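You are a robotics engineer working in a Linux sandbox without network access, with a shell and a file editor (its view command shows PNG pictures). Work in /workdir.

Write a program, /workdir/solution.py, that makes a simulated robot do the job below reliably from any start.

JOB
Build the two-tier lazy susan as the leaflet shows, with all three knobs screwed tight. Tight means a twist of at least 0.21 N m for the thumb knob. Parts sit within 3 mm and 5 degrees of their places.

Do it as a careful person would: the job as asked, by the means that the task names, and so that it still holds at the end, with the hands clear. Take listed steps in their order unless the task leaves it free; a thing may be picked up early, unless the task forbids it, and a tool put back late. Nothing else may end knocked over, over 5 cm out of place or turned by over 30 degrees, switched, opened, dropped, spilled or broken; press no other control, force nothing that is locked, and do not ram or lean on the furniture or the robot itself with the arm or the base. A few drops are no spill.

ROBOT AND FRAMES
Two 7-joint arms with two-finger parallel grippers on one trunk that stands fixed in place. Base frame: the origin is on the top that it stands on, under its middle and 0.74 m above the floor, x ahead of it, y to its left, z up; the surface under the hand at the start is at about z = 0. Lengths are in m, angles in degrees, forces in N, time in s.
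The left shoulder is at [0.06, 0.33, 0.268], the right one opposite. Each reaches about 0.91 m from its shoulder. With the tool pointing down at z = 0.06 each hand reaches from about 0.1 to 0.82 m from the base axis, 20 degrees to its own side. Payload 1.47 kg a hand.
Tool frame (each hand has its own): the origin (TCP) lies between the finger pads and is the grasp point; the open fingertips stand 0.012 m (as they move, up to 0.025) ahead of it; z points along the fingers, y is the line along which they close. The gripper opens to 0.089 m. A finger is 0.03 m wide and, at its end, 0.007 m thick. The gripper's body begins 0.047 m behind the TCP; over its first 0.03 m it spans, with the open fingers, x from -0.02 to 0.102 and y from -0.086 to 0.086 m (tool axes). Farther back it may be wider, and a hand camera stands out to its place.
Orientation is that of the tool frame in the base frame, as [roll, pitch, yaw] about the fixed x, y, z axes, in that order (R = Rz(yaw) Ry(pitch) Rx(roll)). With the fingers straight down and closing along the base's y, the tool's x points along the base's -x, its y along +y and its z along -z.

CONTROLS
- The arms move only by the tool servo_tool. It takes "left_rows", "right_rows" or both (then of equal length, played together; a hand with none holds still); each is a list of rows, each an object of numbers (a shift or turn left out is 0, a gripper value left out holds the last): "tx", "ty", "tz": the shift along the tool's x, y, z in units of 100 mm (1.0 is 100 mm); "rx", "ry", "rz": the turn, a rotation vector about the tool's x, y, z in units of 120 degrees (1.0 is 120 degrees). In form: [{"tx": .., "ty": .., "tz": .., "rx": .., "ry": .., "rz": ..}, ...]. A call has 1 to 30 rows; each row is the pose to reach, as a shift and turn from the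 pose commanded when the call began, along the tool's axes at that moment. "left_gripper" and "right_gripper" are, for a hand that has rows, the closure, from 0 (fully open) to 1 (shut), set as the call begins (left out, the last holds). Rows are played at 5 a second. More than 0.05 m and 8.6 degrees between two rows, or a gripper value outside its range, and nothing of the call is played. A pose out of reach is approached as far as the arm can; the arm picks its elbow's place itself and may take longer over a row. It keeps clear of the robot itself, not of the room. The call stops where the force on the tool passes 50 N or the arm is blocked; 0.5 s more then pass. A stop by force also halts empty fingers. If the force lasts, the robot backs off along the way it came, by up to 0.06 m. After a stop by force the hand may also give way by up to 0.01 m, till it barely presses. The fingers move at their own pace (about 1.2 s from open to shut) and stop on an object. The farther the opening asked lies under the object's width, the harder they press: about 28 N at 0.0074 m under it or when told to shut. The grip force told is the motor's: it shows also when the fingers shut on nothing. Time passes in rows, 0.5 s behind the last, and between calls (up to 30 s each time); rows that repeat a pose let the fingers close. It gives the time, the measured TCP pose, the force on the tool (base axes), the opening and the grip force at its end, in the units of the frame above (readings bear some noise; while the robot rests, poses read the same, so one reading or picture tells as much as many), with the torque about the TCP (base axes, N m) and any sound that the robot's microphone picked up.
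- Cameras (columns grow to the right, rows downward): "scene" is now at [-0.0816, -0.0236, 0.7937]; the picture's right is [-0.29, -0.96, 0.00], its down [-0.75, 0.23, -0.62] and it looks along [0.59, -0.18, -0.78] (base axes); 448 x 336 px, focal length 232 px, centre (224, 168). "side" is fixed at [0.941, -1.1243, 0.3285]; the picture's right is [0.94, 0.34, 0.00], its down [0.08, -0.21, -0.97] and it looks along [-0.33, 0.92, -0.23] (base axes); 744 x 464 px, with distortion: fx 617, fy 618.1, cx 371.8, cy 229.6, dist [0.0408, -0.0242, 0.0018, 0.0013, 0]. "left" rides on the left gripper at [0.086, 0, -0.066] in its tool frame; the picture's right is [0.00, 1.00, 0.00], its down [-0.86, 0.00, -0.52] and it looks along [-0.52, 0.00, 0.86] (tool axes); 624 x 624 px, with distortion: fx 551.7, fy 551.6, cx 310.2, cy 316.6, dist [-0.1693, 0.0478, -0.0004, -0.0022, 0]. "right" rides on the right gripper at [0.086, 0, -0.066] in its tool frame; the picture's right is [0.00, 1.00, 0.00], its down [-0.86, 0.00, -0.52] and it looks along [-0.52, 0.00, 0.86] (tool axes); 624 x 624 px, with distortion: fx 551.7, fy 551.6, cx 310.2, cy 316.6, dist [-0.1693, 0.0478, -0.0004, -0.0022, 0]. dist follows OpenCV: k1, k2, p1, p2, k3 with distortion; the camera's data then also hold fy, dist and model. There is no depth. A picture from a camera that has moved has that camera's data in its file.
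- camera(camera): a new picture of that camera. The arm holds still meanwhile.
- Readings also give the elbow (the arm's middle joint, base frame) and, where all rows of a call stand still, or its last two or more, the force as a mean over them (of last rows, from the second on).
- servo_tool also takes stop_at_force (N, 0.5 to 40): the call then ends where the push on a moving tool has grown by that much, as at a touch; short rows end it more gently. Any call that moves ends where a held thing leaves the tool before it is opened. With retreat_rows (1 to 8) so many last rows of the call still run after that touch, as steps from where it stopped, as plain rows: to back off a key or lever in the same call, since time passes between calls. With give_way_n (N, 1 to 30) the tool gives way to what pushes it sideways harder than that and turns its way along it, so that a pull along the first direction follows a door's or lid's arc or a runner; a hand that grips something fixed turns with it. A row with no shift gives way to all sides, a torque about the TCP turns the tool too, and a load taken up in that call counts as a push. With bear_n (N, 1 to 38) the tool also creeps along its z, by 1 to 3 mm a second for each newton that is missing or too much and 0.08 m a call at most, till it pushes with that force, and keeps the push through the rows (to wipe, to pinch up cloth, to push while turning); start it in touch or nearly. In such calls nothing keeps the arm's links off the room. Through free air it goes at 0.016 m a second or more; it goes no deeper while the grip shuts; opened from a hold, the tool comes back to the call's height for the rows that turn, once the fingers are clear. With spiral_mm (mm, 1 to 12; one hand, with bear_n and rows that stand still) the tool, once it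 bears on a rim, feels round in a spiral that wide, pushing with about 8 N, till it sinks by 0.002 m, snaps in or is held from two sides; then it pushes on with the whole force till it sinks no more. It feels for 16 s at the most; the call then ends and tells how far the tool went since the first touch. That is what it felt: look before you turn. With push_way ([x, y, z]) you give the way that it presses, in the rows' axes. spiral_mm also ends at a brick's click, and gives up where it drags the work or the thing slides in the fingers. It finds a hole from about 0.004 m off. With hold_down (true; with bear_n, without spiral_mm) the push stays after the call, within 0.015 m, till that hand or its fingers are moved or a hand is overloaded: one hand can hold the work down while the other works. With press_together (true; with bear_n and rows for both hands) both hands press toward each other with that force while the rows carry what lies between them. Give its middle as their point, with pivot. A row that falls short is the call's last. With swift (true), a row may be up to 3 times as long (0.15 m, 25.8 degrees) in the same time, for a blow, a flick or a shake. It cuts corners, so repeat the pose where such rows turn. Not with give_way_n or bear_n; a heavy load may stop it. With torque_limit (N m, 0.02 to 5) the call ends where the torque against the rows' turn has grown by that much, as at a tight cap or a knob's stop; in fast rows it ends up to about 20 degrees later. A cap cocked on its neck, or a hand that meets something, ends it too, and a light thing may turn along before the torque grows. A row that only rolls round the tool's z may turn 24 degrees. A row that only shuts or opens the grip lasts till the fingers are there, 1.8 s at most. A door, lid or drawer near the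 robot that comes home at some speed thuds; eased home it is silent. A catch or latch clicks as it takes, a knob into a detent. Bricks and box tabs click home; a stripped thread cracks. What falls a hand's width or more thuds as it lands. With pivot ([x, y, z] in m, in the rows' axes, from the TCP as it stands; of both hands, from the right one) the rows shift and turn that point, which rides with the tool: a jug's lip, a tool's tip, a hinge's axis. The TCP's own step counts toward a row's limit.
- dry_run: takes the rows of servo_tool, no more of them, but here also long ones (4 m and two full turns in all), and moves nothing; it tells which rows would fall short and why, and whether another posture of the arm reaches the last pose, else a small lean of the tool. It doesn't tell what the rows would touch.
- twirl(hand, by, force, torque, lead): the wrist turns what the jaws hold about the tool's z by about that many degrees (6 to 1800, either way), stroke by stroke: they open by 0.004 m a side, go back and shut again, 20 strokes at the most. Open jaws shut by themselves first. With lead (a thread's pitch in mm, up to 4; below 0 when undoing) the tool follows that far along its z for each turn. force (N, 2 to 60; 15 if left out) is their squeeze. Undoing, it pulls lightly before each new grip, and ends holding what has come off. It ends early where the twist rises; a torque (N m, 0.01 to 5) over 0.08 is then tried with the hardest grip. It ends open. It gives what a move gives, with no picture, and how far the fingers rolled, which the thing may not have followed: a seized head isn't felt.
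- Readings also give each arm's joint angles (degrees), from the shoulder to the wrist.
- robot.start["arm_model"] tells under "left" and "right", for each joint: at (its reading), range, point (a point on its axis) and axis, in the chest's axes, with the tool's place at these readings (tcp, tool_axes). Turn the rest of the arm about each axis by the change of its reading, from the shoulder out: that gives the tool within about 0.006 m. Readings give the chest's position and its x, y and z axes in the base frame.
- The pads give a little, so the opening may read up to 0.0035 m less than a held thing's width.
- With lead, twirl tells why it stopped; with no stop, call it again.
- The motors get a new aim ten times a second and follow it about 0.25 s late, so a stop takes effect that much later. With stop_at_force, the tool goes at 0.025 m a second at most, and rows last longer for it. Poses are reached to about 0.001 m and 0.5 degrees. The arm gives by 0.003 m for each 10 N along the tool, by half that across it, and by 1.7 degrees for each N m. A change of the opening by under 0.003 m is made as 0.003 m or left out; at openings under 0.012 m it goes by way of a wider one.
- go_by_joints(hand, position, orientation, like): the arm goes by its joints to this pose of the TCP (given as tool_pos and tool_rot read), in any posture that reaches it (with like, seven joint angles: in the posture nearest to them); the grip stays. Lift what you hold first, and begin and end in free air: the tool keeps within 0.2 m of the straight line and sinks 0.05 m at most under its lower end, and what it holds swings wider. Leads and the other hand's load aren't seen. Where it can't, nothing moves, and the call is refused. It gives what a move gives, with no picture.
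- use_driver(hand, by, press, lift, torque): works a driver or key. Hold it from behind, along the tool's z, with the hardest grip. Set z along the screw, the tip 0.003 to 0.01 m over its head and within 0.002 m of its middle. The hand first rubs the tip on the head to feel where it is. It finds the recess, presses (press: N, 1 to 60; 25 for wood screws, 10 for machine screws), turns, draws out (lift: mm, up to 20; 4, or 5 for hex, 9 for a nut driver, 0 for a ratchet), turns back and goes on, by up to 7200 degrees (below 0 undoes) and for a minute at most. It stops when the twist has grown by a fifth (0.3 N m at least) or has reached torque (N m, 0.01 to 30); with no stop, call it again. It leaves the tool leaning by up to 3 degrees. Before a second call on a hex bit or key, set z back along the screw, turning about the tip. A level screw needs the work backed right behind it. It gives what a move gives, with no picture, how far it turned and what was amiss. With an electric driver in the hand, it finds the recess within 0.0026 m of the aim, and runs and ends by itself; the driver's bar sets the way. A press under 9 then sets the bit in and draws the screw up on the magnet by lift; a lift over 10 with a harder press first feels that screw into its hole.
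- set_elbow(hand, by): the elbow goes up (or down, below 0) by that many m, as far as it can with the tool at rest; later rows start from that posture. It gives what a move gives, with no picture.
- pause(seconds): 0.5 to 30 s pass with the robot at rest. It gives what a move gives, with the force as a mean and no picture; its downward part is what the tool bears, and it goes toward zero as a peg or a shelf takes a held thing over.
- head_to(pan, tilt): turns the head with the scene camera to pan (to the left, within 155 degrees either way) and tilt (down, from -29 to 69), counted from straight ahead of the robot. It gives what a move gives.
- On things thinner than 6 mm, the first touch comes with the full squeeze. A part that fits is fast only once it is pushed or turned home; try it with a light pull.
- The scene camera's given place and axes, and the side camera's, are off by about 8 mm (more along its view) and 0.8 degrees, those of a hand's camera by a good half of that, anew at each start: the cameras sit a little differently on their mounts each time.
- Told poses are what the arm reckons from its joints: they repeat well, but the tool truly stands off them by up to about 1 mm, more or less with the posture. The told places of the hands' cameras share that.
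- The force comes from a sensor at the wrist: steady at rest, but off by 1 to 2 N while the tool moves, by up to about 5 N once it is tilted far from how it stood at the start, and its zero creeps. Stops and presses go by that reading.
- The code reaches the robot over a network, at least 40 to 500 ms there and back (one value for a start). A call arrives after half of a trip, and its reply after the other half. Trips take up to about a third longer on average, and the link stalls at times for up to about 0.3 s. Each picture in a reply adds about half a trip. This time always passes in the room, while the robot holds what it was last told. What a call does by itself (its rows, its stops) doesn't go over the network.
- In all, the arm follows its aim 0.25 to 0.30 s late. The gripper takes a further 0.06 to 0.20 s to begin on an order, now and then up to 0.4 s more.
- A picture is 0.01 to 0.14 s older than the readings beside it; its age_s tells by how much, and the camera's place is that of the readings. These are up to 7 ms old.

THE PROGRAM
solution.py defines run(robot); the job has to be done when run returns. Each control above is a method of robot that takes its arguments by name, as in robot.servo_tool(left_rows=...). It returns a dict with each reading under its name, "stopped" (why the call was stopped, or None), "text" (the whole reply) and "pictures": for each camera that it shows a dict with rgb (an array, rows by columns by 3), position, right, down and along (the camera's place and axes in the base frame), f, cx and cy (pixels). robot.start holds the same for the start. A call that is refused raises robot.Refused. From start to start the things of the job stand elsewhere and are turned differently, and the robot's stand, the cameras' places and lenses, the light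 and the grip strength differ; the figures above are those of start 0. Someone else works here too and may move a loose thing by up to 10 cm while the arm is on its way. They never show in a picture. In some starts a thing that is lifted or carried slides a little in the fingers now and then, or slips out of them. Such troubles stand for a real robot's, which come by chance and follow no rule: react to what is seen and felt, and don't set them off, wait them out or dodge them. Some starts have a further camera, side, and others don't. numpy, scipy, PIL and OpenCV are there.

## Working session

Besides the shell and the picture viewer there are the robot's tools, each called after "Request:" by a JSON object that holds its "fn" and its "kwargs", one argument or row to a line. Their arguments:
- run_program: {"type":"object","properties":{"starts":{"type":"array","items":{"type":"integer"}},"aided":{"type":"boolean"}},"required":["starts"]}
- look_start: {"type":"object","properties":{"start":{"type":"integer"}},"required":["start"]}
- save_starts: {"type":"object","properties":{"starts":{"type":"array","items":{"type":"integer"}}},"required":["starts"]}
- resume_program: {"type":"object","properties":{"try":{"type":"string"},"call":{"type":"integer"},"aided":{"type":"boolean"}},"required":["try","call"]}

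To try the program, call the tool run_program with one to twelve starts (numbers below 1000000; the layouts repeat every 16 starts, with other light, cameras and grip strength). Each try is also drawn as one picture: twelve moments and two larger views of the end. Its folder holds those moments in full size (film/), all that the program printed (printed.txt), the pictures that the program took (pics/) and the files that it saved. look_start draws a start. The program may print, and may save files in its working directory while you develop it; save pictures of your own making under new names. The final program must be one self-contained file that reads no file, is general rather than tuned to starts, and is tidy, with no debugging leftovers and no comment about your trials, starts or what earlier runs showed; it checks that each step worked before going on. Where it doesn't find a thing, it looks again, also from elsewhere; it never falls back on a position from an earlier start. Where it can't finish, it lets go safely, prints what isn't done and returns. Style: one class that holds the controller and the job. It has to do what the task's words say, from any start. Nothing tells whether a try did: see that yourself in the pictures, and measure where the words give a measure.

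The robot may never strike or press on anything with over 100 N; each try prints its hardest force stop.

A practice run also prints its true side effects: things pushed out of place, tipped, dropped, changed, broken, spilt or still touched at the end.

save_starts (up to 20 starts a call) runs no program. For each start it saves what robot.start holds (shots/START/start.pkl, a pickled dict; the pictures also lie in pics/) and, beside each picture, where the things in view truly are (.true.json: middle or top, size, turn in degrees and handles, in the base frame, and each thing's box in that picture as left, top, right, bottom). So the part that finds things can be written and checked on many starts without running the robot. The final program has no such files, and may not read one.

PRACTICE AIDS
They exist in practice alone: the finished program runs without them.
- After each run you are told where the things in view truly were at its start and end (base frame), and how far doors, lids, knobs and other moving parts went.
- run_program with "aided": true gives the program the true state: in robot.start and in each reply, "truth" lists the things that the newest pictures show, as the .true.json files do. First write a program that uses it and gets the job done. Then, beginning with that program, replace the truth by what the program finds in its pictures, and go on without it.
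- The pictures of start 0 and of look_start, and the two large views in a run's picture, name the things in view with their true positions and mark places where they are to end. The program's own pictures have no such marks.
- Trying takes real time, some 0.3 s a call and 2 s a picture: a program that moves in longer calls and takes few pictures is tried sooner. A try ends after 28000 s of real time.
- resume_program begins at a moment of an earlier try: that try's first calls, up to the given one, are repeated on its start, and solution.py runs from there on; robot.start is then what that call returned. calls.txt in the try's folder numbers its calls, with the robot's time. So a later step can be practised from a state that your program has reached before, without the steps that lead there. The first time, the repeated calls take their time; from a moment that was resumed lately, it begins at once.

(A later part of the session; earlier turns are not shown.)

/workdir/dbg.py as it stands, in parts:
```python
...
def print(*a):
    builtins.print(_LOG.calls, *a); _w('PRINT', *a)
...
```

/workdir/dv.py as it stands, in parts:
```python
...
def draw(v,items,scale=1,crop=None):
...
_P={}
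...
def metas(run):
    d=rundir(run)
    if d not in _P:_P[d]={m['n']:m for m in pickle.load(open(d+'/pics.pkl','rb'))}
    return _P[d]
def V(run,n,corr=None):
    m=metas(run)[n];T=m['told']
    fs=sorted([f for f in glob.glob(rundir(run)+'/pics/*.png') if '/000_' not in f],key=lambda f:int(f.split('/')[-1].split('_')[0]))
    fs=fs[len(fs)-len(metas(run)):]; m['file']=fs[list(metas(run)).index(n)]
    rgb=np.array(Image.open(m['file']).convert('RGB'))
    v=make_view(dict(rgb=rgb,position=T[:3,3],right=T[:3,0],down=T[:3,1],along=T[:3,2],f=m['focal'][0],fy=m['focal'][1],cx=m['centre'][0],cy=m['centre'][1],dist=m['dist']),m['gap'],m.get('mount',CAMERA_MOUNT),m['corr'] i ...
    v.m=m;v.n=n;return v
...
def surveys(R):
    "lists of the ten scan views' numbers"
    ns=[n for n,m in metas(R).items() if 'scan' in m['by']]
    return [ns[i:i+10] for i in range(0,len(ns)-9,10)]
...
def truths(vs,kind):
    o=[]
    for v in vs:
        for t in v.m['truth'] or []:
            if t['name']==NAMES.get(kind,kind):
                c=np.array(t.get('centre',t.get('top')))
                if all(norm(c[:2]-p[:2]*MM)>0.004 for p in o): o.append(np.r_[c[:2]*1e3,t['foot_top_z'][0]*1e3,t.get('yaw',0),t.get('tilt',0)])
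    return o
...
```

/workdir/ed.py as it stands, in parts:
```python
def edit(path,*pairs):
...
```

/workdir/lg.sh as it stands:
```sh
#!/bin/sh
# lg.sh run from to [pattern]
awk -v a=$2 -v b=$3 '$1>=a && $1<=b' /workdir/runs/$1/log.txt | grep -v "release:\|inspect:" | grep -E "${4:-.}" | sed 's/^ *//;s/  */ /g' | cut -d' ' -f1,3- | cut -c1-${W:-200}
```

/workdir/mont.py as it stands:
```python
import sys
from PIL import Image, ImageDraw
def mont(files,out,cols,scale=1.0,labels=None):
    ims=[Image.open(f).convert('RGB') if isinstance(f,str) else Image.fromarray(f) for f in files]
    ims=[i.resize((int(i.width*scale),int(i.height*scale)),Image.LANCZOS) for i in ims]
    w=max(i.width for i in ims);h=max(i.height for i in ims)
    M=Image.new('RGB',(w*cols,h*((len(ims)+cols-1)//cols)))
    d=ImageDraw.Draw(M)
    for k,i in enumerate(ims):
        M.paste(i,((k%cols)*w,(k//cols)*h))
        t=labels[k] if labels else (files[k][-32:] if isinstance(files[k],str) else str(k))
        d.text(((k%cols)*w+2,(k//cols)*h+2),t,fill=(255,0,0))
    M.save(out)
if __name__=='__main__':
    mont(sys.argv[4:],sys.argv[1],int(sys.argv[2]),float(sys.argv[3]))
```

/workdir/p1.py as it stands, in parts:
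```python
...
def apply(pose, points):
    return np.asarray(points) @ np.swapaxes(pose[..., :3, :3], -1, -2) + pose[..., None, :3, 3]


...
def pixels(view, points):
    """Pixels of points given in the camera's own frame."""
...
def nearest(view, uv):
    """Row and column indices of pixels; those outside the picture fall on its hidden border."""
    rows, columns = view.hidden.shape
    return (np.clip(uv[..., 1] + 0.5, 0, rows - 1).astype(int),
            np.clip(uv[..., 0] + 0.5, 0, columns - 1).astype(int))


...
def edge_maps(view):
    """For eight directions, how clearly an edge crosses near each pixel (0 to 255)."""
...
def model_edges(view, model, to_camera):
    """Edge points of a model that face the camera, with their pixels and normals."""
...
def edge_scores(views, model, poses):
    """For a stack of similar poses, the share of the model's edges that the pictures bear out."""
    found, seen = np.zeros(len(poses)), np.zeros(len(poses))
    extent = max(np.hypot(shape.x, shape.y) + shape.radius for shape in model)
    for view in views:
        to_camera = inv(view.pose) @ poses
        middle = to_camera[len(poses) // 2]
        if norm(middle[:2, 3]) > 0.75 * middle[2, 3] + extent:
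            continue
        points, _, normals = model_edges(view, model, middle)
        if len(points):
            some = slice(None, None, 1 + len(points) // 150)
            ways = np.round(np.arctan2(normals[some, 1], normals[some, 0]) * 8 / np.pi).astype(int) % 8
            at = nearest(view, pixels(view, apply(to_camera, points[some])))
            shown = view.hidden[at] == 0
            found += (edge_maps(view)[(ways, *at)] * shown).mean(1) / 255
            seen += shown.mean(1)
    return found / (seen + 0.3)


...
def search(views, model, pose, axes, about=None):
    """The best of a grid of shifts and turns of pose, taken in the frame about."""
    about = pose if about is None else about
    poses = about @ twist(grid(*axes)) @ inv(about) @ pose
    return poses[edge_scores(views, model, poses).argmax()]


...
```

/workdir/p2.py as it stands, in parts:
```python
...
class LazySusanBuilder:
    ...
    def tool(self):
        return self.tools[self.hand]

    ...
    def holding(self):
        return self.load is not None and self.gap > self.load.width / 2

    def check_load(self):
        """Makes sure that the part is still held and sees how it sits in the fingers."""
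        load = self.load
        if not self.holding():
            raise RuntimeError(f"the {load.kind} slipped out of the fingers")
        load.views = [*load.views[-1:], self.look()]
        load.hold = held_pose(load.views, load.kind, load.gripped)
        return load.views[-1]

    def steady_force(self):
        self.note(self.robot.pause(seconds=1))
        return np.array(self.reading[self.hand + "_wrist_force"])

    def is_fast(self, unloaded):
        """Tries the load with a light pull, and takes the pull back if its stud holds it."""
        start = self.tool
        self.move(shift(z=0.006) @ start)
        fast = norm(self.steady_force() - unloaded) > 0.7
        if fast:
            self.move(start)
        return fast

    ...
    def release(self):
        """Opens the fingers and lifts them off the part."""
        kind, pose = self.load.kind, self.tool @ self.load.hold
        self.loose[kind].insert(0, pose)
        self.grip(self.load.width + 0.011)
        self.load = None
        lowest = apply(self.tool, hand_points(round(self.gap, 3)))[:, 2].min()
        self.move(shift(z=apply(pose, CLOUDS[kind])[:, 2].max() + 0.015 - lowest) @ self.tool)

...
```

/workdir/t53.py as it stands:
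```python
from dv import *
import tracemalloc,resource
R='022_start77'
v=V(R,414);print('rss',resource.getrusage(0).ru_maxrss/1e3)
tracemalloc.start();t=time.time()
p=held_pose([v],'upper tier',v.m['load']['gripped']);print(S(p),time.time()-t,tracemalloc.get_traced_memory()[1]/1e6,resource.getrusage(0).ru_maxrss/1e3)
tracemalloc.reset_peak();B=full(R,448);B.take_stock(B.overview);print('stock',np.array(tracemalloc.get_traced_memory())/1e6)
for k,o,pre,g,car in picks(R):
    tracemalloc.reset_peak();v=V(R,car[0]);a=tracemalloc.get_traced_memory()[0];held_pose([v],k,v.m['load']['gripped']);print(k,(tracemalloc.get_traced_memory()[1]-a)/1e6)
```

View /workdir/o.png

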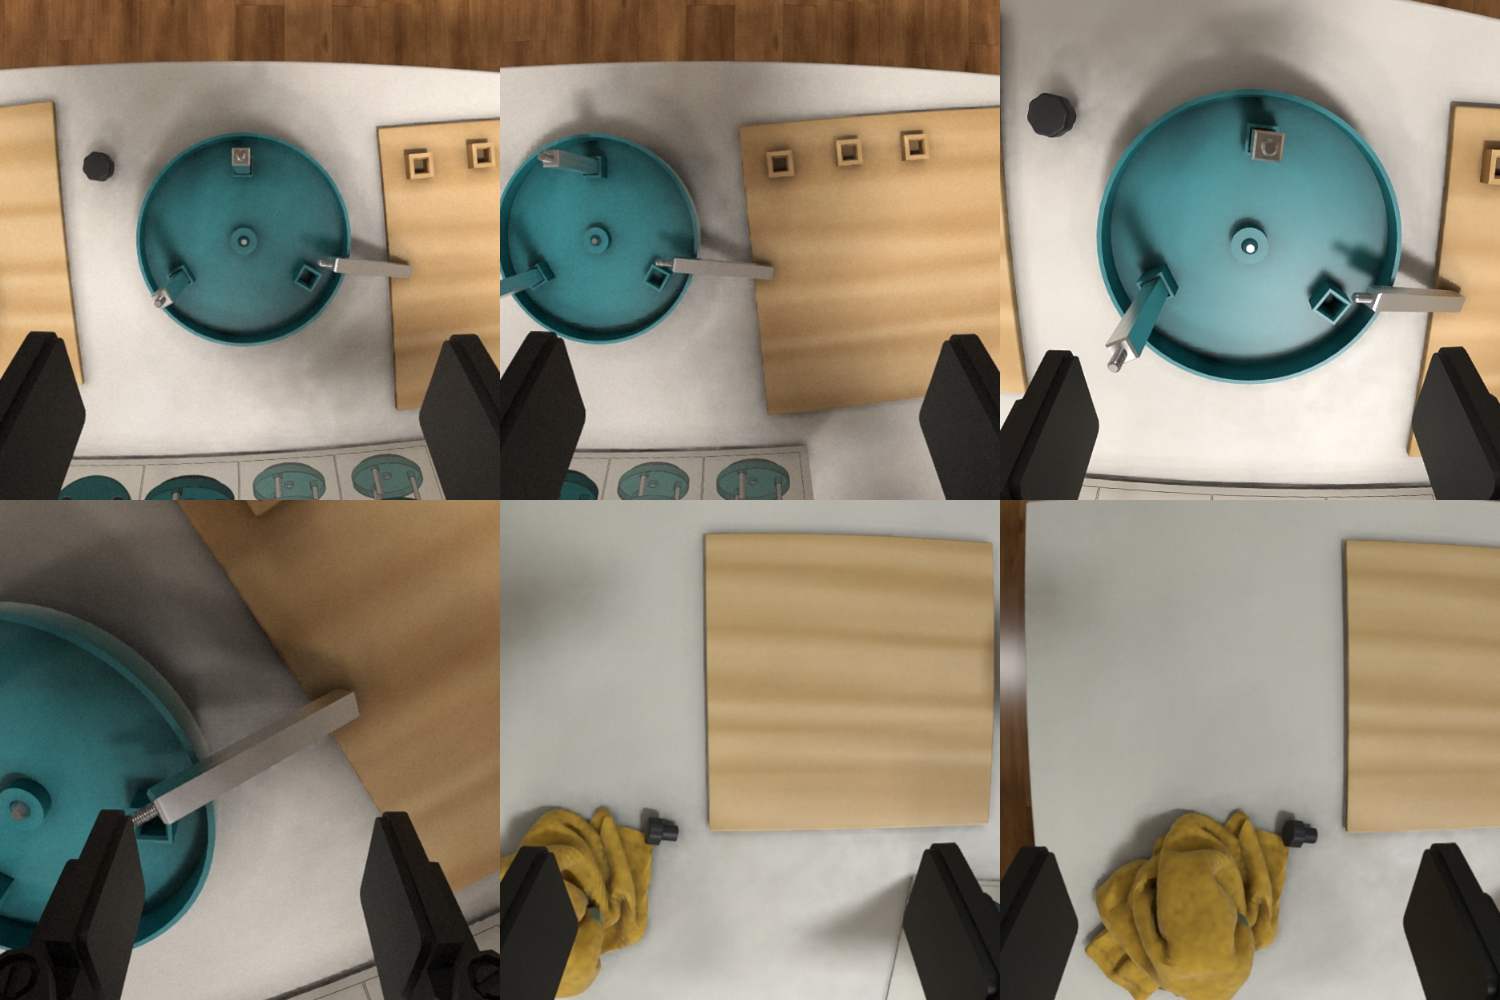

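```bash
cd /workdir
cat ed.py; W=220 ./lg.sh 022_start78 270 560 'PRINT|pick|regrip|take_stock|put_down|turn_car|held_pose|lower_load|is_fast|inspect =|set_aside' | cut -c1-250
```

```text
def edit(path,*pairs):
    s=open(path).read()
    for a,b in zip(pairs[::2],pairs[1::2]):
        if isinstance(a,tuple):
            assert s.count(a[0])==1,('start',a[0],s.count(a[0]))
            i=s.index(a[0]);j=s.index(a[1],i+1) if a[1] else len(s);s=s[:i]+b+s[j:]
        else:
            assert s.count(a)==1,(a,s.count(a));s=s.replace(a,b)
    open(path,'w').write(s)
270 inspect => None axis (548.0 -57.6 -0.5 y-27.6 t0.0) built [(-33.0 -57.2 134.4 y-120.0 t0.0)] 
270 pick: Plan[0.0 left knob at (691.1 294.6 8.0 y0.0 t0.0) tool (691.1 294.6 41.7 y0.0 t180.0) -> (545.2 8.3 135.5 y-27.6 t0.0) tool (545.2 8.3 169.3 y-27.6 t180.0)]
275 PRINT Setback: the knob isn't where it was
301 take_stock [v280 v282 v284 v286 v288 v293 v295 v297 v299 v301] => None axis (548.1 -56.5 -0.5 y-27.6 t0.0) {ring:[] lower tier:[] post:[] upper tier:[] knob:[(545.1 148.5 8.5 y0.0 t0.0) (634.0 305.5 8.2 y0.0 t0.0)]} 
306 inspect => None axis (547.2 -57.2 1.5 y-27.6 t0.0) built [(-33.0 -57.2 136.5 y-120.0 t0.0)] 
306 pick: Plan[0.0 right knob at (545.1 148.5 8.5 y0.0 t0.0) tool (545.1 148.5 42.3 y45.0 t180.0) -> (544.5 8.8 137.5 y-12.6 t0.0) tool (544.5 8.8 171.3 y32.4 t180.0)]
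322 held_pose [v322] knob (-0.3 -0.0 33.5 y45.0 t179.9) => (-0.3 -0.0 33.5 y45.0 t179.9) world (543.5 8.0 175.8 y-12.9 t0.2)T<544.0 8.0 174.0 y-103.0 t0> 
324 held_pose [v322 v324] knob (-0.3 -0.0 33.5 y45.0 t179.9) => (-0.3 -0.0 33.5 y45.0 t179.9) world (544.8 8.3 147.7 y-12.9 t0.4)T<545.0 9.0 146.0 y-103.0 t1> 
327 lower_load (544.4 7.9 137.5 y-12.9 t0.0) 0.009 => True 
334 inspect => None axis (546.8 -57.1 1.2 y-28.2 t0.0) built [(-33.0 57.2 136.0 y120.0 t0.0) (-33.0 -57.2 135.9 y-120.0 t0.0)] 
341 inspect => None axis (547.9 -57.6 -0.2 y-27.6 t0.0) built [(-33.0 57.2 133.7 y120.0 t0.0) (-33.0 -57.2 134.7 y-120.0 t0.0)] 
343 pick: Plan[2.4 left knob at (634.0 305.5 8.2 y0.0 t0.0) tool (628.4 302.3 45.2 y30.0 t165.0) -> (606.4 -88.2 135.8 y-27.6 t0.0) tool (600.0 -88.4 172.8 y2.4 t165.0)]
357 held_pose [v357] knob (-3.7 -0.1 37.2 y30.9 t165.0) => (-3.7 -0.1 37.2 y30.9 t165.0) world (607.9 -88.5 172.0 y-27.6 t0.2)T<608.0 -88.0 173.0 y-119.0 t0> 
359 held_pose [v357 v359] knob (-3.7 -0.1 37.2 y30.9 t165.0) => (-3.7 -0.1 37.2 y30.9 t165.0) world (607.0 -88.1 145.8 y-27.6 t0.2)T<607.0 -87.0 147.0 y-119.0 t0> 
364 is_fast [-1.2 0.4 0.1] => False 
364 lower_load (606.9 -87.8 135.8 y-27.2 t0.0) 0.009 => False 
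366 held_pose [v359 v366] knob (-3.7 -0.1 37.2 y30.9 t165.0) => (-3.7 -0.1 37.2 y30.9 t165.0) world (607.9 -87.6 145.4 y-27.1 t0.1)T<608.0 -87.0 147.0 y-118.0 t0> 
371 is_fast [-1.2 0.6 0. ] => False 
371 lower_load (607.0 -87.7 135.8 y-27.2 t0.0) 0.009 => False 
373 held_pose [v366 v373] knob (-3.7 -0.1 37.2 y30.9 t165.0) => (-3.7 -0.1 37.2 y30.9 t165.0) world (607.5 -87.4 145.7 y-27.6 t0.1)T<608.0 -86.0 147.0 y-119.0 t0> 
379 is_fast [-0.7 0. -0.3] => True 
379 lower_load (608.1 -87.7 135.8 y-27.2 t0.0) 0.009 => True 
386 inspect => None axis (548.0 -57.1 -0.4 y-27.2 t0.0) built [(-33.0 57.2 133.7 y120.0 t0.0) (-33.0 -57.2 134.7 y-120.0 t0.0)] 
386 PRINT Setback: a knob has left its place
412 take_stock [v391 v393 v395 v397 v399 v404 v406 v408 v410 v412] => None axis (547.9 -56.9 -0.4 y-27.2 t0.0) {ring:[] lower tier:[] post:[] upper tier:[] knob:[(605.1 -87.3 136.4 y30.9 t73.2)]} 3s
419 inspect => None axis (547.0 -56.9 1.2 y-27.7 t0.0) built [(-33.0 57.2 135.6 y120.0 t0.0) (-33.0 -57.2 136.1 y-120.0 t0.0)] 
419 regrip: knob (605.1 -87.3 136.4 y30.9 t73.2)
419 set_aside: knob (605.1 -87.3 136.4 y30.9 t73.2) (500.0 -87.3 0.0 y0.0 t0.0)
419 turn_carousel: 70
428 regrip: knob (595.4 -12.7 136.4 y100.9 t73.2)
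428 set_aside: knob (595.4 -12.7 136.4 y100.9 t73.2) (500.0 -12.7 0.0 y0.0 t0.0)
428 turn_carousel: 70
437 regrip: knob (522.0 3.7 136.4 y170.9 t73.2)
437 set_aside: knob (522.0 3.7 136.4 y170.9 t73.2) (500.0 3.7 0.0 y0.0 t0.0)
437 turn_carousel: 70
446 regrip: knob (481.4 -59.6 136.4 y-119.1 t73.2)
446 set_aside: knob (481.4 -59.6 136.4 y-119.1 t73.2) (500.0 -59.6 0.0 y0.0 t0.0)
446 turn_carousel: 70
455 regrip: knob (527.2 -119.4 136.4 y-49.1 t73.2)
455 set_aside: knob (527.2 -119.4 136.4 y-49.1 t73.2) (500.0 -119.4 0.0 y0.0 t0.0)
455 turn_carousel: 70
464 regrip: knob (598.9 -96.9 136.4 y20.9 t73.2)
464 set_aside: knob (598.9 -96.9 136.4 y20.9 t73.2) (500.0 -96.9 0.0 y0.0 t0.0)
464 turn_carousel: 70
473 regrip: knob (602.3 -21.7 136.4 y90.9 t73.2)
473 set_aside: knob (602.3 -21.7 136.4 y90.9 t73.2) (500.0 -21.7 0.0 y0.0 t0.0)
473 turn_carousel: 70
482 regrip: knob (532.9 7.2 136.4 y160.9 t73.2)
482 set_aside: knob (532.9 7.2 136.4 y160.9 t73.2) (500.0 7.2 0.0 y0.0 t0.0)
482 turn_carousel: 70
491 PRINT Setback: the knob can't be brought to its place
517 take_stock [v496 v498 v500 v502 v504 v509 v511 v513 v515 v517] => None axis (546.6 -57.1 1.2 y172.3 t0.0) {ring:[] lower tier:[] post:[] upper tier:[] knob:[(492.5 -24.8 142.6 y-148.8 t74.8)]} 4s
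522 inspect => None axis (547.5 -58.0 -0.3 y149.2 t0.0) built [(-33.0 57.2 133.4 y120.0 t0.0) (-33.0 -57.2 135.4 y-120.0 t0.0)] 
522 regrip: knob (492.5 -24.8 142.6 y-148.8 t74.8)
522 set_aside: knob (492.5 -24.8 142.6 y-148.8 t74.8) (500.0 -24.8 0.0 y0.0 t0.0)
522 pick: Plan[5.9 left knob at (492.5 -24.8 142.6 y-148.8 t74.8) tool (470.6 -40.7 168.9 y34.1 t143.2) -> (510.0 150.0 9.0 y-180.0 t0.0) tool (528.3 150.0 42.0 y-0.0 t142.0)]
537 is_fast [-1. 0.3 -0.2] => False 
538 put_down: (510.0 150.0 9.0 y-180.0 t0.0)
542 pick: Plan[0.0 left knob at (510.7 150.0 11.3 y-179.9 t0.2) tool (510.7 149.9 45.0 y-14.9 t179.8) -> (490.8 -24.2 135.7 y149.2 t0.0) tool (490.8 -24.2 169.4 y-45.8 t180.0)]
556 held_pose [v556] knob (1.0 0.1 33.8 y165.2 t179.8) => (1.0 0.1 33.8 y165.2 t179.8) world (490.3 -24.2 172.7 y149.1 t0.2)T<491.0 -24.0 175.0 y-23.0 t0> 
558 held_pose [v556 v558] knob (1.0 0.1 33.8 y165.2 t179.8) => (1.0 0.1 33.8 y165.2 t179.8) world (490.8 -25.2 146.2 y149.1 t0.1)T<491.0 -25.0 148.0 y-23.0 t0> 
```

```bash
cd /workdir && W=220 ./lg.sh 022_start78 341 386 | cut -c1-200; awk '$1>=358 && $1<=381' runs/022_start78/moves.txt | cut -c1-190; python3 - <<'E'
from dv import *
R='022_start78'
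ims=[]
for n in (350,353,357,359,366,373,384,386):
    if n in metas(R):
        v=V(R,n);L=v.m['load'];ims.append(draw(v,[('knob',v.tool@L['hold'])] if L else [],1))
mont(ims,'o.png',4,0.7)
E
grep -h 'lower_load' runs/019*/log.txt runs/022*/log.txt | grep ' 0.009 ' | awk '{print $NF}' | sort | uniq -c; grep 'is_fast' runs/019*/log.txt runs/022*/log.txt | cut -c1-100
```

```text
341 refit [v339 v341] upper tier (546.8 -57.1 127.2 y-28.2 t0.0) 0.009 [ ] [ ] => (548.0 -57.6 125.7 y-27.5 t0.2) T<548.0 -56.0 126.0 y3.0 t0> 
341 refit [v339 v341] knob (606.5 -88.1 129.7 y-27.5 t0.0) 0.009 => None T<492.0 -92.0 136.0 y148.0 t0> 
341 refit [v339 v341] knob (545.1 8.3 129.7 y92.5 t0.0) 0.009 => (544.5 9.2 133.4 y92.5 t0.0) T<544.0 9.0 136.0 y-103.0 t0> 
341 refit [v339 v341] knob (492.3 -93.1 129.7 y-147.5 t0.0) 0.009 => (491.5 -93.2 134.4 y-147.5 t0.0) T<492.0 -92.0 136.0 y148.0 t0> 
341 refit [v339 v341] upper tier (548.0 -57.6 125.7 y-27.5 t0.0) 0.009 [ ] [] => (547.9 -57.6 125.8 y-27.6 t0.3) T<548.0 -56.0 126.0 y3.0 t0> 
341 inspect => None axis (547.9 -57.6 -0.2 y-27.6 t0.0) built [(-33.0 57.2 133.7 y120.0 t0.0) (-33.0 -57.2 134.7 y-120.0 t0.0)] 
343 pick: Plan[2.4 left knob at (634.0 305.5 8.2 y0.0 t0.0) tool (628.4 302.3 45.2 y30.0 t165.0) -> (606.4 -88.2 135.8 y-27.6 t0.0) tool (600.0 -88.4 172.8 y2.4 t165.0)]
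346 refit [v346] knob (634.0 305.5 8.2 y0.0 t0.0) => (633.9 303.5 8.1 y0.0 t0.0) T<633.0 305.0 9.0 y-91.0 t0> 
346 refit [v346] knob (633.9 303.5 8.1 y0.0 t0.0) => (633.8 303.5 8.0 y0.0 t0.0) T<633.0 305.0 9.0 y-91.0 t0> 
348 refit [v346 v348] knob (633.9 303.5 8.1 y0.0 t0.0) => (634.2 303.7 7.9 y0.0 t0.0) T<633.0 305.0 9.0 y-91.0 t0> 
348 refit [v348] knob (634.2 303.7 7.9 y0.0 t0.0) => (634.4 303.7 8.1 y0.0 t0.0) T<633.0 305.0 9.0 y-91.0 t0> 
351 steady_force => [-1.1 0.9 -0.3] 
355 seat_load: (606.4 -88.2 135.8 y-27.6 t0.0)
357 held_pose [v357] knob (-3.7 -0.1 37.2 y30.9 t165.0) => (-3.7 -0.1 37.2 y30.9 t165.0) world (607.9 -88.5 172.0 y-27.6 t0.2)T<608.0 -88.0 173.0 y-119.0 t0> 
357 sight_seat v357 => (0.3 -1.6 0.0 y0.2 t0.0) 
359 held_pose [v357 v359] knob (-3.7 -0.1 37.2 y30.9 t165.0) => (-3.7 -0.1 37.2 y30.9 t165.0) world (607.0 -88.1 145.8 y-27.6 t0.2)T<607.0 -87.0 147.0 y-119.0 t0> 
359 sight_seat v359 => (-0.3 -1.8 0.0 y0.2 t0.0) 
361 steady_force => [-1.2 0.4 0.1] 
364 steady_force => [-0.7 0.2 0.2] 
364 is_fast [-1.2 0.4 0.1] => False 
364 lower_load (606.9 -87.8 135.8 y-27.2 t0.0) 0.009 => False 
366 held_pose [v359 v366] knob (-3.7 -0.1 37.2 y30.9 t165.0) => (-3.7 -0.1 37.2 y30.9 t165.0) world (607.9 -87.6 145.4 y-27.1 t0.1)T<608.0 -87.0 147.0 y-118.0 t0> 
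366 sight_seat v366 => (0.0 -0.3 0.0 y0.0 t0.0) 
368 steady_force => [-1.2 0.6 0. ] 
371 steady_force => [-1.2 0.5 0.4] 
371 is_fast [-1.2 0.6 0. ] => False 
371 lower_load (607.0 -87.7 135.8 y-27.2 t0.0) 0.009 => False 
373 held_pose [v366 v373] knob (-3.7 -0.1 37.2 y30.9 t165.0) => (-3.7 -0.1 37.2 y30.9 t165.0) world (607.5 -87.4 145.7 y-27.6 t0.1)T<608.0 -86.0 147.0 y-119.0 t0> 
373 sight_seat v373 => (-0.0 -0.1 0.0 y0.0 t0.0) 
375 steady_force => [-0.7 0. -0.3] 
378 steady_force => [-1.2 0.6 -0.1] 
379 is_fast [-0.7 0. -0.3] => True 
379 lower_load (608.1 -87.7 135.8 y-27.2 t0.0) 0.009 => True 
386 refit [v384 v386] upper tier (548.3 -57.6 125.8 y-27.2 t0.0) 0.009 [ ] [ ] => (548.0 -57.1 125.7 y-27.2 t0.3) T<548.0 -56.0 126.0 y3.0 t0> 
386 refit [v384 v386] knob (606.7 -87.2 129.7 y-27.2 t0.0) 0.009 => None T<617.0 -78.0 124.0 y-148.0 t70> 
386 refit [v384 v386] knob (544.7 8.8 129.7 y92.8 t0.0) 0.009 => (544.4 9.7 133.4 y92.8 t0.0) T<544.0 9.0 136.0 y-103.0 t0> 
386 refit [v384 v386] knob (492.5 -92.9 129.7 y-147.2 t0.0) 0.009 => (491.7 -92.9 134.4 y-147.2 t0.0) T<492.0 -92.0 136.0 y148.0 t0> 
386 refit [v384 v386] upper tier (548.0 -57.1 125.7 y-27.2 t0.0) 0.009 [ ] [] => (548.0 -57.1 125.6 y-27.2 t0.3) T<548.0 -56.0 126.0 y3.0 t0> 
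386 inspect => None axis (548.0 -57.1 -0.4 y-27.2 t0.0) built [(-33.0 57.2 133.7 y120.0 t0.0) (-33.0 -57.2 134.7 y-120.0 t0.0)] 
386 PRINT Setback: a knob has left its place
386 let_go:
 358  932.4 servo l n9 {'at_force': 12} pos [0.6004, -0.0885, 0.1826] rot [-180.0, -14.9, 2.4] F [-1.0, 0.1, 0.3] M [-0.02, -0.15, -0.01] gap 0.0276 gf 27.6 j [53, 38, -18, 77, 1, 56, 42]  
 360  935.1 servo l n4 {'at_force': 12} pos [0.6004, -0.0883, 0.1815] rot [180.0, -14.9, 2.9] F [-1.5, 0.7, 0.0] M [-0.11, -0.22, -0.04] gap 0.0276 gf 28.0 j [53, 38, -18, 77, 1, 56, 42]  
 361  937.1 pause l n0 {'seconds': 1} pos [0.6005, -0.0884, 0.1817] rot [180.0, -14.9, 2.9] F [-1.2, 0.4, 0.1] M [-0.07, -0.19, -0.01] gap 0.0276 gf 27.7 j [53, 38, -18, 77, 1, 56, 42]  
 362  940.5 servo l n14 {'at_force': 3.5} pos [0.6007, -0.0881, 0.1761] rot [179.9, -15.0, 2.9] F [-0.8, 0.5, 1.1] M [-0.07, -0.11, -0.02] gap 0.0276 gf 27.9 j [53, 38, -18, 78, 1, 55, 42] s
 363  942.5 servo l n5 {'at_force': 12} pos [0.6004, -0.0879, 0.182] rot [179.9, -15.0, 2.9] F [-1.0, 0.0, -0.1] M [0.0, -0.15, -0.01] gap 0.0276 gf 28.0 j [53, 38, -18, 77, 1, 55, 42]  
 364  944.6 pause l n0 {'seconds': 1} pos [0.6004, -0.0879, 0.1818] rot [179.9, -15.0, 2.9] F [-0.7, 0.2, 0.2] M [-0.04, -0.11, -0.01] gap 0.0276 gf 28.4 j [53, 38, -18, 77, 1, 55, 42]  
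 365  946.5 servo l n4 {'at_force': 12} pos [0.6013, -0.088, 0.1826] rot [179.9, -15.0, 2.9] F [-1.0, -0.1, 0.0] M [-0.01, -0.15, 0.0] gap 0.0276 gf 28.0 j [53, 38, -18, 77, 1, 56, 42]  
 367  949.3 servo l n4 {'at_force': 12} pos [0.6001, -0.0878, 0.1826] rot [179.4, -15.0, 3.1] F [-1.0, 0.6, -0.3] M [-0.09, -0.16, -0.02] gap 0.0276 gf 28.0 j [53, 37, -18, 78, 1, 55, 42]  
 368  951.3 pause l n0 {'seconds': 1} pos [0.6002, -0.0878, 0.1826] rot [179.4, -15.0, 3.1] F [-1.2, 0.6, 0.0] M [-0.1, -0.18, -0.02] gap 0.0276 gf 27.6 j [53, 37, -18, 78, 1, 55, 42]  
 369  954.6 servo l n14 {'at_force': 3.5} pos [0.6004, -0.0883, 0.1762] rot [179.4, -15.0, 3.1] F [-0.9, 0.7, 0.8] M [-0.1, -0.16, -0.03] gap 0.0276 gf 27.6 j [53, 38, -18, 78, 1, 54, 42] st
 370  956.7 servo l n5 {'at_force': 12} pos [0.6002, -0.0884, 0.182] rot [179.3, -15.0, 3.1] F [-1.3, 0.6, 0.7] M [-0.1, -0.17, -0.03] gap 0.0276 gf 28.3 j [53, 37, -18, 78, 1, 55, 42]  
 371  958.7 pause l n0 {'seconds': 1} pos [0.6002, -0.0883, 0.1817] rot [179.4, -15.0, 3.1] F [-1.2, 0.5, 0.4] M [-0.08, -0.18, -0.02] gap 0.0276 gf 27.7 j [53, 37, -18, 78, 1, 55, 42]  
 372  960.5 servo l n4 {'at_force': 12} pos [0.6012, -0.0876, 0.183] rot [179.9, -15.0, 2.4] F [-0.8, 0.1, -0.2] M [-0.03, -0.13, -0.01] gap 0.0276 gf 28.3 j [53, 38, -18, 77, 1, 55, 42]  
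 374  963.3 servo l n4 {'at_force': 12} pos [0.6019, -0.0877, 0.182] rot [179.9, -15.0, 2.9] F [-0.7, 0.3, -0.1] M [-0.05, -0.11, -0.01] gap 0.0276 gf 27.8 j [53, 38, -18, 77, 1, 55, 42]  
 375  965.3 pause l n0 {'seconds': 1} pos [0.6019, -0.0877, 0.182] rot [179.9, -15.0, 2.9] F [-0.7, 0.0, -0.3] M [-0.02, -0.12, 0.0] gap 0.0276 gf 28.0 j [53, 38, -18, 77, 1, 55, 42]  
 376  968.6 servo l n14 {'at_force': 3.5} pos [0.6023, -0.0881, 0.1762] rot [179.9, -15.0, 2.9] F [-1.0, 0.6, 1.0] M [-0.09, -0.15, -0.02] gap 0.0276 gf 28.1 j [53, 38, -18, 77, 1, 55, 42] s
 377  970.7 servo l n5 {'at_force': 12} pos [0.6018, -0.0882, 0.1821] rot [179.9, -15.1, 2.9] F [-1.0, 0.3, 0.0] M [-0.05, -0.17, -0.02] gap 0.0276 gf 28.2 j [53, 38, -18, 77, 1, 55, 42]  
 378  972.7 pause l n0 {'seconds': 1} pos [0.6017, -0.0881, 0.1819] rot [179.9, -15.0, 2.9] F [-1.2, 0.6, -0.1] M [-0.09, -0.18, -0.03] gap 0.0276 gf 28.3 j [53, 38, -18, 77, 1, 55, 42]  
 379  974.8 servo l n5 {'at_force': 12} pos [0.6017, -0.0882, 0.1762] rot [179.9, -15.0, 2.9] F [-0.8, 0.8, -0.1] M [-0.13, -0.13, -0.02] gap 0.0276 gf 27.2 j [53, 38, -18, 77, 1, 55, 42]  
 380  976.4 servo l n1 {'_gripper': 0.57} pos [0.6018, -0.0882, 0.1765] rot [179.9, -15.0, 2.9] F [-1.0, 0.7, 0.4] M [-0.11, -0.15, -0.02] gap 0.0392 gf 0.0 j [53, 38, -18, 77, 1, 55, 42]  
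 381  979.5 servo l n10 {'at_force': 12} pos [0.6019, -0.0884, 0.2103] rot [179.9, -15.0, 2.9] F [-1.0, 0.6, 0.2] M [-0.11, -0.15, -0.02] gap 0.0392 gf 0.1 j [53, 37, -18, 74, 1, 60, 42]  
      7 False
     63 True
runs/019_start36/log.txt: 327  692.5    is_fast [-0.5  0.7  0.1] => True  
runs/019_start52/log.txt: 310  661.8    is_fast [-0.4  0.4  0. ] => False  
runs/019_start55/log.txt: 311  638.3    is_fast [-0.4 -0.1  0. ] => False  
runs/019_start55/log.txt: 318  648.7    is_fast [ 0.   0.  -0.1] => False  
runs/019_start55/log.txt: 325  658.9    is_fast [ 0.   0.1 -0.2] => False  
runs/022_start78/log.txt: 364  944.6    is_fast [-1.2  0.4  0.1] => False  
runs/022_start78/log.txt: 371  958.7    is_fast [-1.2  0.6  0. ] => False  
runs/022_start78/log.txt: 379  974.8    is_fast [-0.7  0.  -0.3] => True  
runs/022_start78/log.txt: 537 1408.9     is_fast [-1.   0.3 -0.2] => False  
runs/022_start78/log.txt: 563 1473.3    is_fast [-1.3 -0.1 -0.4] => False  
```

View /workdir/o.png

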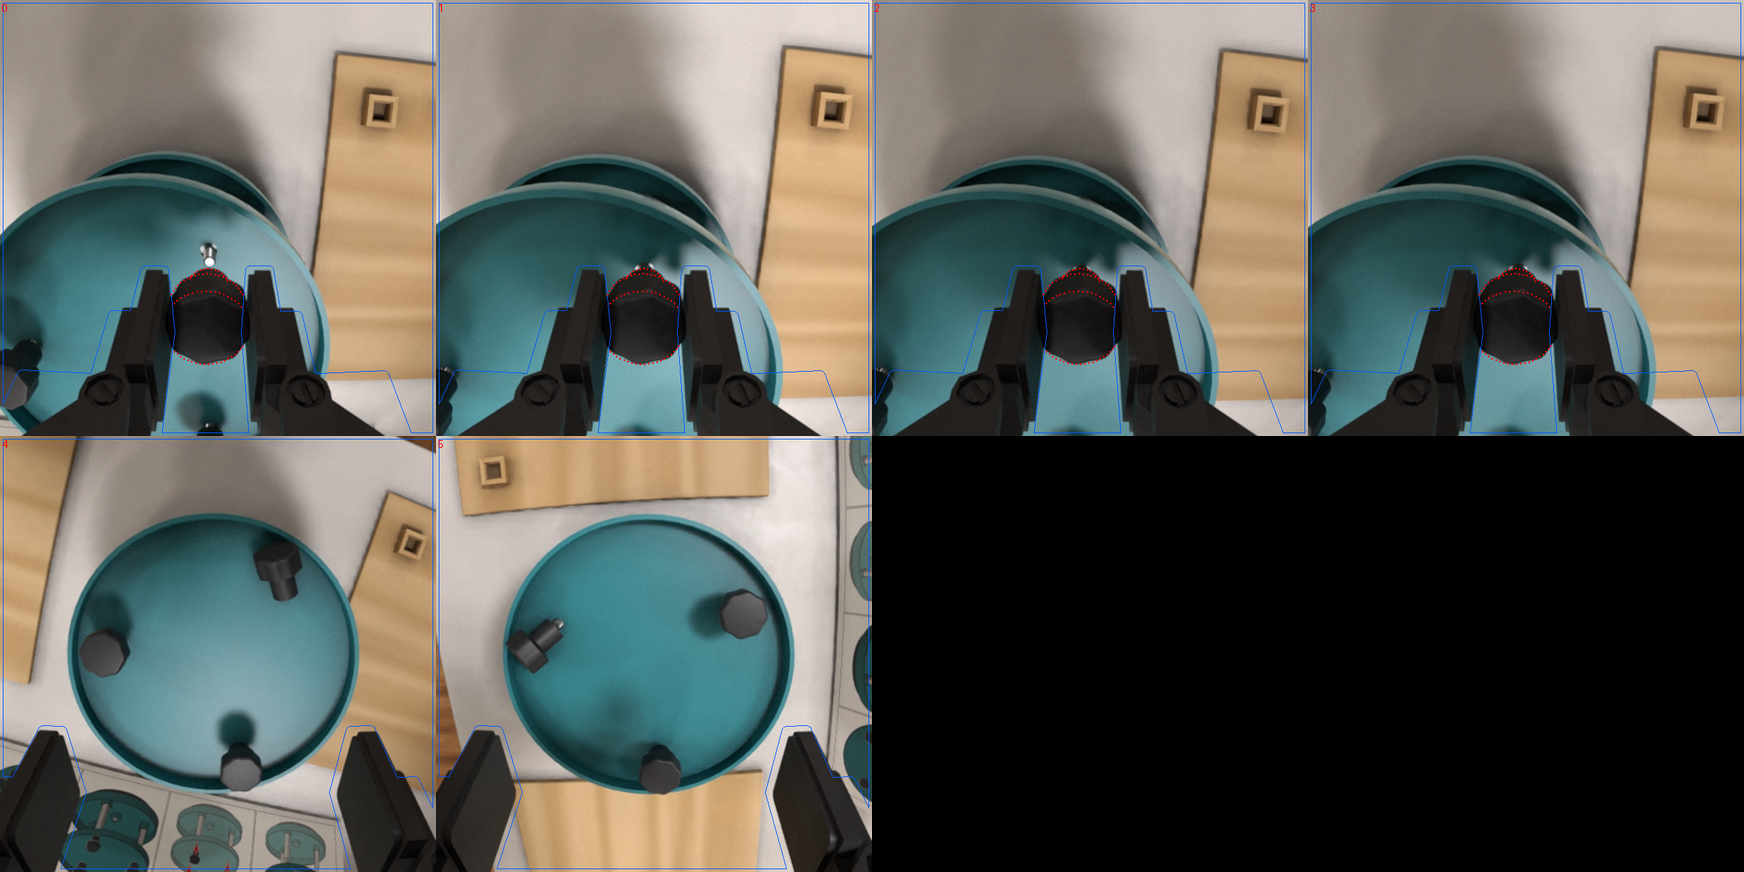

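```bash
cd /workdir; awk '$1>=322 && $1<=327' runs/019_start36/moves.txt | cut -c1-170; python3 - <<'E'
import re,glob,numpy as np
for f in sorted(glob.glob('/workdir/runs/0[12]*/log.txt')):
    L=open(f).read().split('\n')
    for i,l in enumerate(L):
        if 'is_fast' in l:
            g=lambda s:np.array(re.search(r'\[(.*?)\]',s).group(1).split(),float)
            print(f[14:26],l[:4],(g(L[i-1])-g(l)).round(1),l.split()[-1])
E
```

```text
 322  683.2 servo l n4 {'at_force': 12} pos [0.5805, -0.116, 0.1832] rot [179.5, 14.6, -148.9] F [-0.3, 0.6, -0.1] M [-0.11, -0.04, -0.06] gap 0.028 gf 27.7 j [38, 46, 13
 323  684.8 pause l n0 {'seconds': 1} pos [0.5804, -0.116, 0.1832] rot [179.5, 14.6, -148.9] F [-0.5, 0.7, 0.1] M [-0.13, -0.06, -0.07] gap 0.028 gf 27.8 j [38, 46, 13, 6
 324  687.6 servo l n14 {'at_force': 3.5} pos [0.5809, -0.1162, 0.1761] rot [179.4, 14.6, -148.9] F [-0.2, 0.7, -1.0] M [-0.09, 0.0, -0.04] gap 0.028 gf 28.7 j [38, 46, 1
 325  689.3 servo l n5 {'at_force': 12} pos [0.5809, -0.116, 0.1828] rot [179.5, 14.6, -148.9] F [-0.2, 0.8, -1.4] M [-0.12, -0.01, -0.05] gap 0.028 gf 27.2 j [38, 46, 13
 326  690.8 pause l n0 {'seconds': 1} pos [0.5809, -0.116, 0.1827] rot [179.5, 14.6, -148.9] F [-0.4, 0.6, -1.4] M [-0.1, -0.03, -0.05] gap 0.028 gf 27.4 j [38, 46, 13, 6
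 327  692.5 servo l n5 {'at_force': 12} pos [0.5807, -0.1156, 0.1759] rot [179.5, 14.6, -148.9] F [-0.2, 0.7, -0.9] M [-0.11, -0.01, -0.03] gap 0.028 gf 28.0 j [38, 46, 1
019_start36/  327 [ 0.1 -0.1 -1.5] True
019_start52/  310 [ 0.1 -0.2  0.1] False
019_start55/  311 [ 0.3  0.2 -0.4] False
019_start55/  318 [-0.1  0.1 -0.2] False
019_start55/  325 [-0.1 -0.2  0. ] False
020_start64/  517 [ 0.2 -0.1 -0.1] False
020_start66/  409 [-0.2  0.3 -0.1] False
020_start68/  733 [ 0.1  0.1 -1. ] True
021_start73/  729 [ 0.2 -0.1  0.1] False
021_start75/  707 [0.1 0.4 0.1] False
022_start78/  364 [ 0.5 -0.2  0.1] False
022_start78/  371 [ 0.  -0.1  0.4] False
022_start78/  379 [-0.5  0.6  0.2] True
022_start78/  537 [-0.4 -0.1  0.2] False
022_start78/  563 [ 0.  -0.3 -0.2] False
```

```bash
cd /workdir && python3 - <<'E'
from ed import edit
edit('p1.py',
'''        points, _, normals = model_edges(view, model, middle)
        if len(points):
            some = slice(None, None, 1 + len(points) // 150)
            ways = np.round(np.arctan2(normals[some, 1], normals[some, 0]) * 8 / np.pi).astype(int) % 8
            at = nearest(view, pixels(view, apply(to_camera, points[some])))
            shown = view.hidden[at] == 0
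            found += (edge_maps(view)[(ways, *at)] * shown).mean(1) / 255
            seen += shown.mean(1)
''','''        points, _, normals = (edges[::1 + len(edges) // 150] for edges in model_edges(view, model, middle))
        ways = np.round(np.arctan2(normals[:, 1], normals[:, 0]) * 8 / np.pi).astype(int) % 8
        for first in range(0, len(poses) if len(points) else 0, 200):
            batch = slice(first, first + 200)
            at = nearest(view, pixels(view, apply(to_camera[batch], points)))
            shown = view.hidden[at] == 0
            found[batch] += (edge_maps(view)[(ways, *at)] * shown).mean(1) / 255
            seen[batch] += shown.mean(1)
''')
edit('p2.py',
'fast = norm(self.steady_force() - unloaded) > 0.7','fast = norm((self.steady_force() - unloaded) / (1.6, 1.6, 0.7)) > 1',
'''    def check_load(self):
        """Makes sure that the part is still held and sees how it sits in the fingers."""
        load = self.load
        if not self.holding():
            raise RuntimeError(f"the {load.kind} slipped out of the fingers")
''','''    def check_grip(self):
        if not self.holding():
            raise RuntimeError(f"the {self.load.kind} slipped out of the fingers")

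    def check_load(self):
        """Makes sure that the part is still held and sees how it sits in the fingers."""
        self.check_grip()
        load = self.load
''',
'''        """Opens the fingers and lifts them off the part."""
''','''        """Opens the fingers and lifts them off the part."""
        self.check_grip()
''')
E
python3 t53.py
cat > t54.py <<'E'
# list surveys with fallen posts
import dv
from dv import *
out=[]
for d in sorted(glob.glob('runs/01[2-9]*')+glob.glob('runs/02*')):
    R=d[5:]
    try: M=metas(R)
    except Exception: continue
    last=None
    for ns in surveys(R):
        T=[t for t in truths([SimpleNamespace(m=M[n]) for n in ns],'post') if t[4]>12 and t[2]>-50]
        if T: out.append((R,ns)); print(R,ns[-1],[t.round().astype(int).tolist() for t in T])
    dv._P.clear()
pickle.dump(out,open('fallen.pkl','wb'))
E
python3 t54.py
```

```text
rss 240.852
(0.2 92.1 33.7 y74.9 t177.7) 0.38365721702575684 40.392988 279.108
stock [ 97.77 126.52]
ring 45.24883
lower tier 45.351682
post 10.526066
post 10.526119
post 10.525968
upper tier 40.383687
upper tier 40.383727
upper tier 40.383749
012_start4 222 [[607, -272, 9, -145, 90]]
012_start4 279 [[607, -272, 9, -145, 90]]
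012_start4 336 [[607, -272, 9, -145, 90]]
012_start4 366 [[607, -272, 9, -145, 90]]
012_start4 423 [[607, -272, 9, -145, 90]]
012_start4 453 [[607, -272, 9, -145, 90]]
012_start4 510 [[607, -272, 9, -145, 90]]
016_start11 160 [[591, -340, 9, 108, 90]]
018_start29 426 [[441, 34, 26, 143, 19]]
018_start29 497 [[442, 33, 26, 143, 19]]
018_start29 533 [[442, 33, 26, 143, 19]]
018_start29 583 [[570, 119, 9, 144, 30]]
018_start29 618 [[570, 119, 9, 144, 30]]
018_start29 651 [[570, 119, 9, 144, 30]]
018_start29 682 [[570, 119, 9, 144, 30]]
018_start38 182 [[522, -36, 0, 71, 90]]
018_start38 252 [[522, -36, 0, 71, 90]]
018_start38 287 [[522, -36, 0, 71, 90]]
018_start38 318 [[522, -36, 0, 71, 90]]
018_start38 351 [[522, -36, 0, 71, 90]]
018_start38 384 [[522, -36, 0, 71, 90]]
018_start38 417 [[522, -36, 0, 71, 90]]
019_start61 199 [[596, -114, 0, -148, 90]]
020_start64 242 [[632, -279, 0, -117, 90]]
020_start65 330 [[561, 246, 26, -143, 90]]
020_start65 421 [[483, 237, 26, 51, 90]]
020_start65 512 [[556, 267, 26, -110, 90]]
020_start65 603 [[494, 217, 26, 86, 90]]
020_start65 694 [[539, 280, 26, -79, 90]]
020_start65 732 [[539, 280, 26, -79, 90]]
020_start65 823 [[513, 209, 26, 118, 90]]
020_start67 481 [[558, -67, 26, -179, 74]]
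020_start67 568 [[559, -59, 26, -173, 73]]
020_start67 599 [[559, -59, 26, -173, 73]]
020_start67 632 [[559, -59, 26, -173, 73]]
020_start70 219 [[622, 50, 26, -41, 90]]
020_start70 319 [[621, 50, 26, -101, 90]]
021_start69 172 [[575, -168, 0, -36, 84]]
021_start69 306 [[564, -50, 39, 148, 23], [573, 59, 11, 115, 22]]
021_start69 341 [[564, -50, 39, 148, 23], [573, 59, 11, 115, 22]]
021_start69 372 [[564, -50, 39, 148, 23], [573, 59, 11, 115, 22]]
021_start69 405 [[564, -50, 39, 148, 23], [573, 59, 11, 115, 22]]
021_start69 438 [[564, -50, 39, 148, 23], [573, 59, 11, 115, 22]]
021_start69 471 [[564, -50, 39, 148, 23], [573, 59, 11, 115, 22]]
021_start72 293 [[493, -103, 6, -66, 113]]
021_start72 408 [[482, -180, 9, 68, 90]]
021_start72 446 [[421, -191, 9, 101, 90]]
021_start74 284 [[479, -131, 26, 72, 90]]
021_start75 243 [[535, -122, 26, 108, 90]]
021_start76 329 [[458, -10, 26, 70, 90]]
021_start76 452 [[501, 3, 26, 130, 90]]
022_start77 229 [[660, -113, 0, 89, 90]]
022_start84 195 [[531, -153, -1, 82, 42]]
022_start84 248 [[531, -153, -1, 82, 42]]
022_start84 314 [[530, -164, 8, 82, 60]]
022_start84 358 [[531, -165, 8, 82, 61]]
022_start84 396 [[531, -165, 8, 82, 61]]
022_start84 436 [[531, -165, 8, 82, 61]]
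022_start84 467 [[531, -165, 8, 82, 61]]
```

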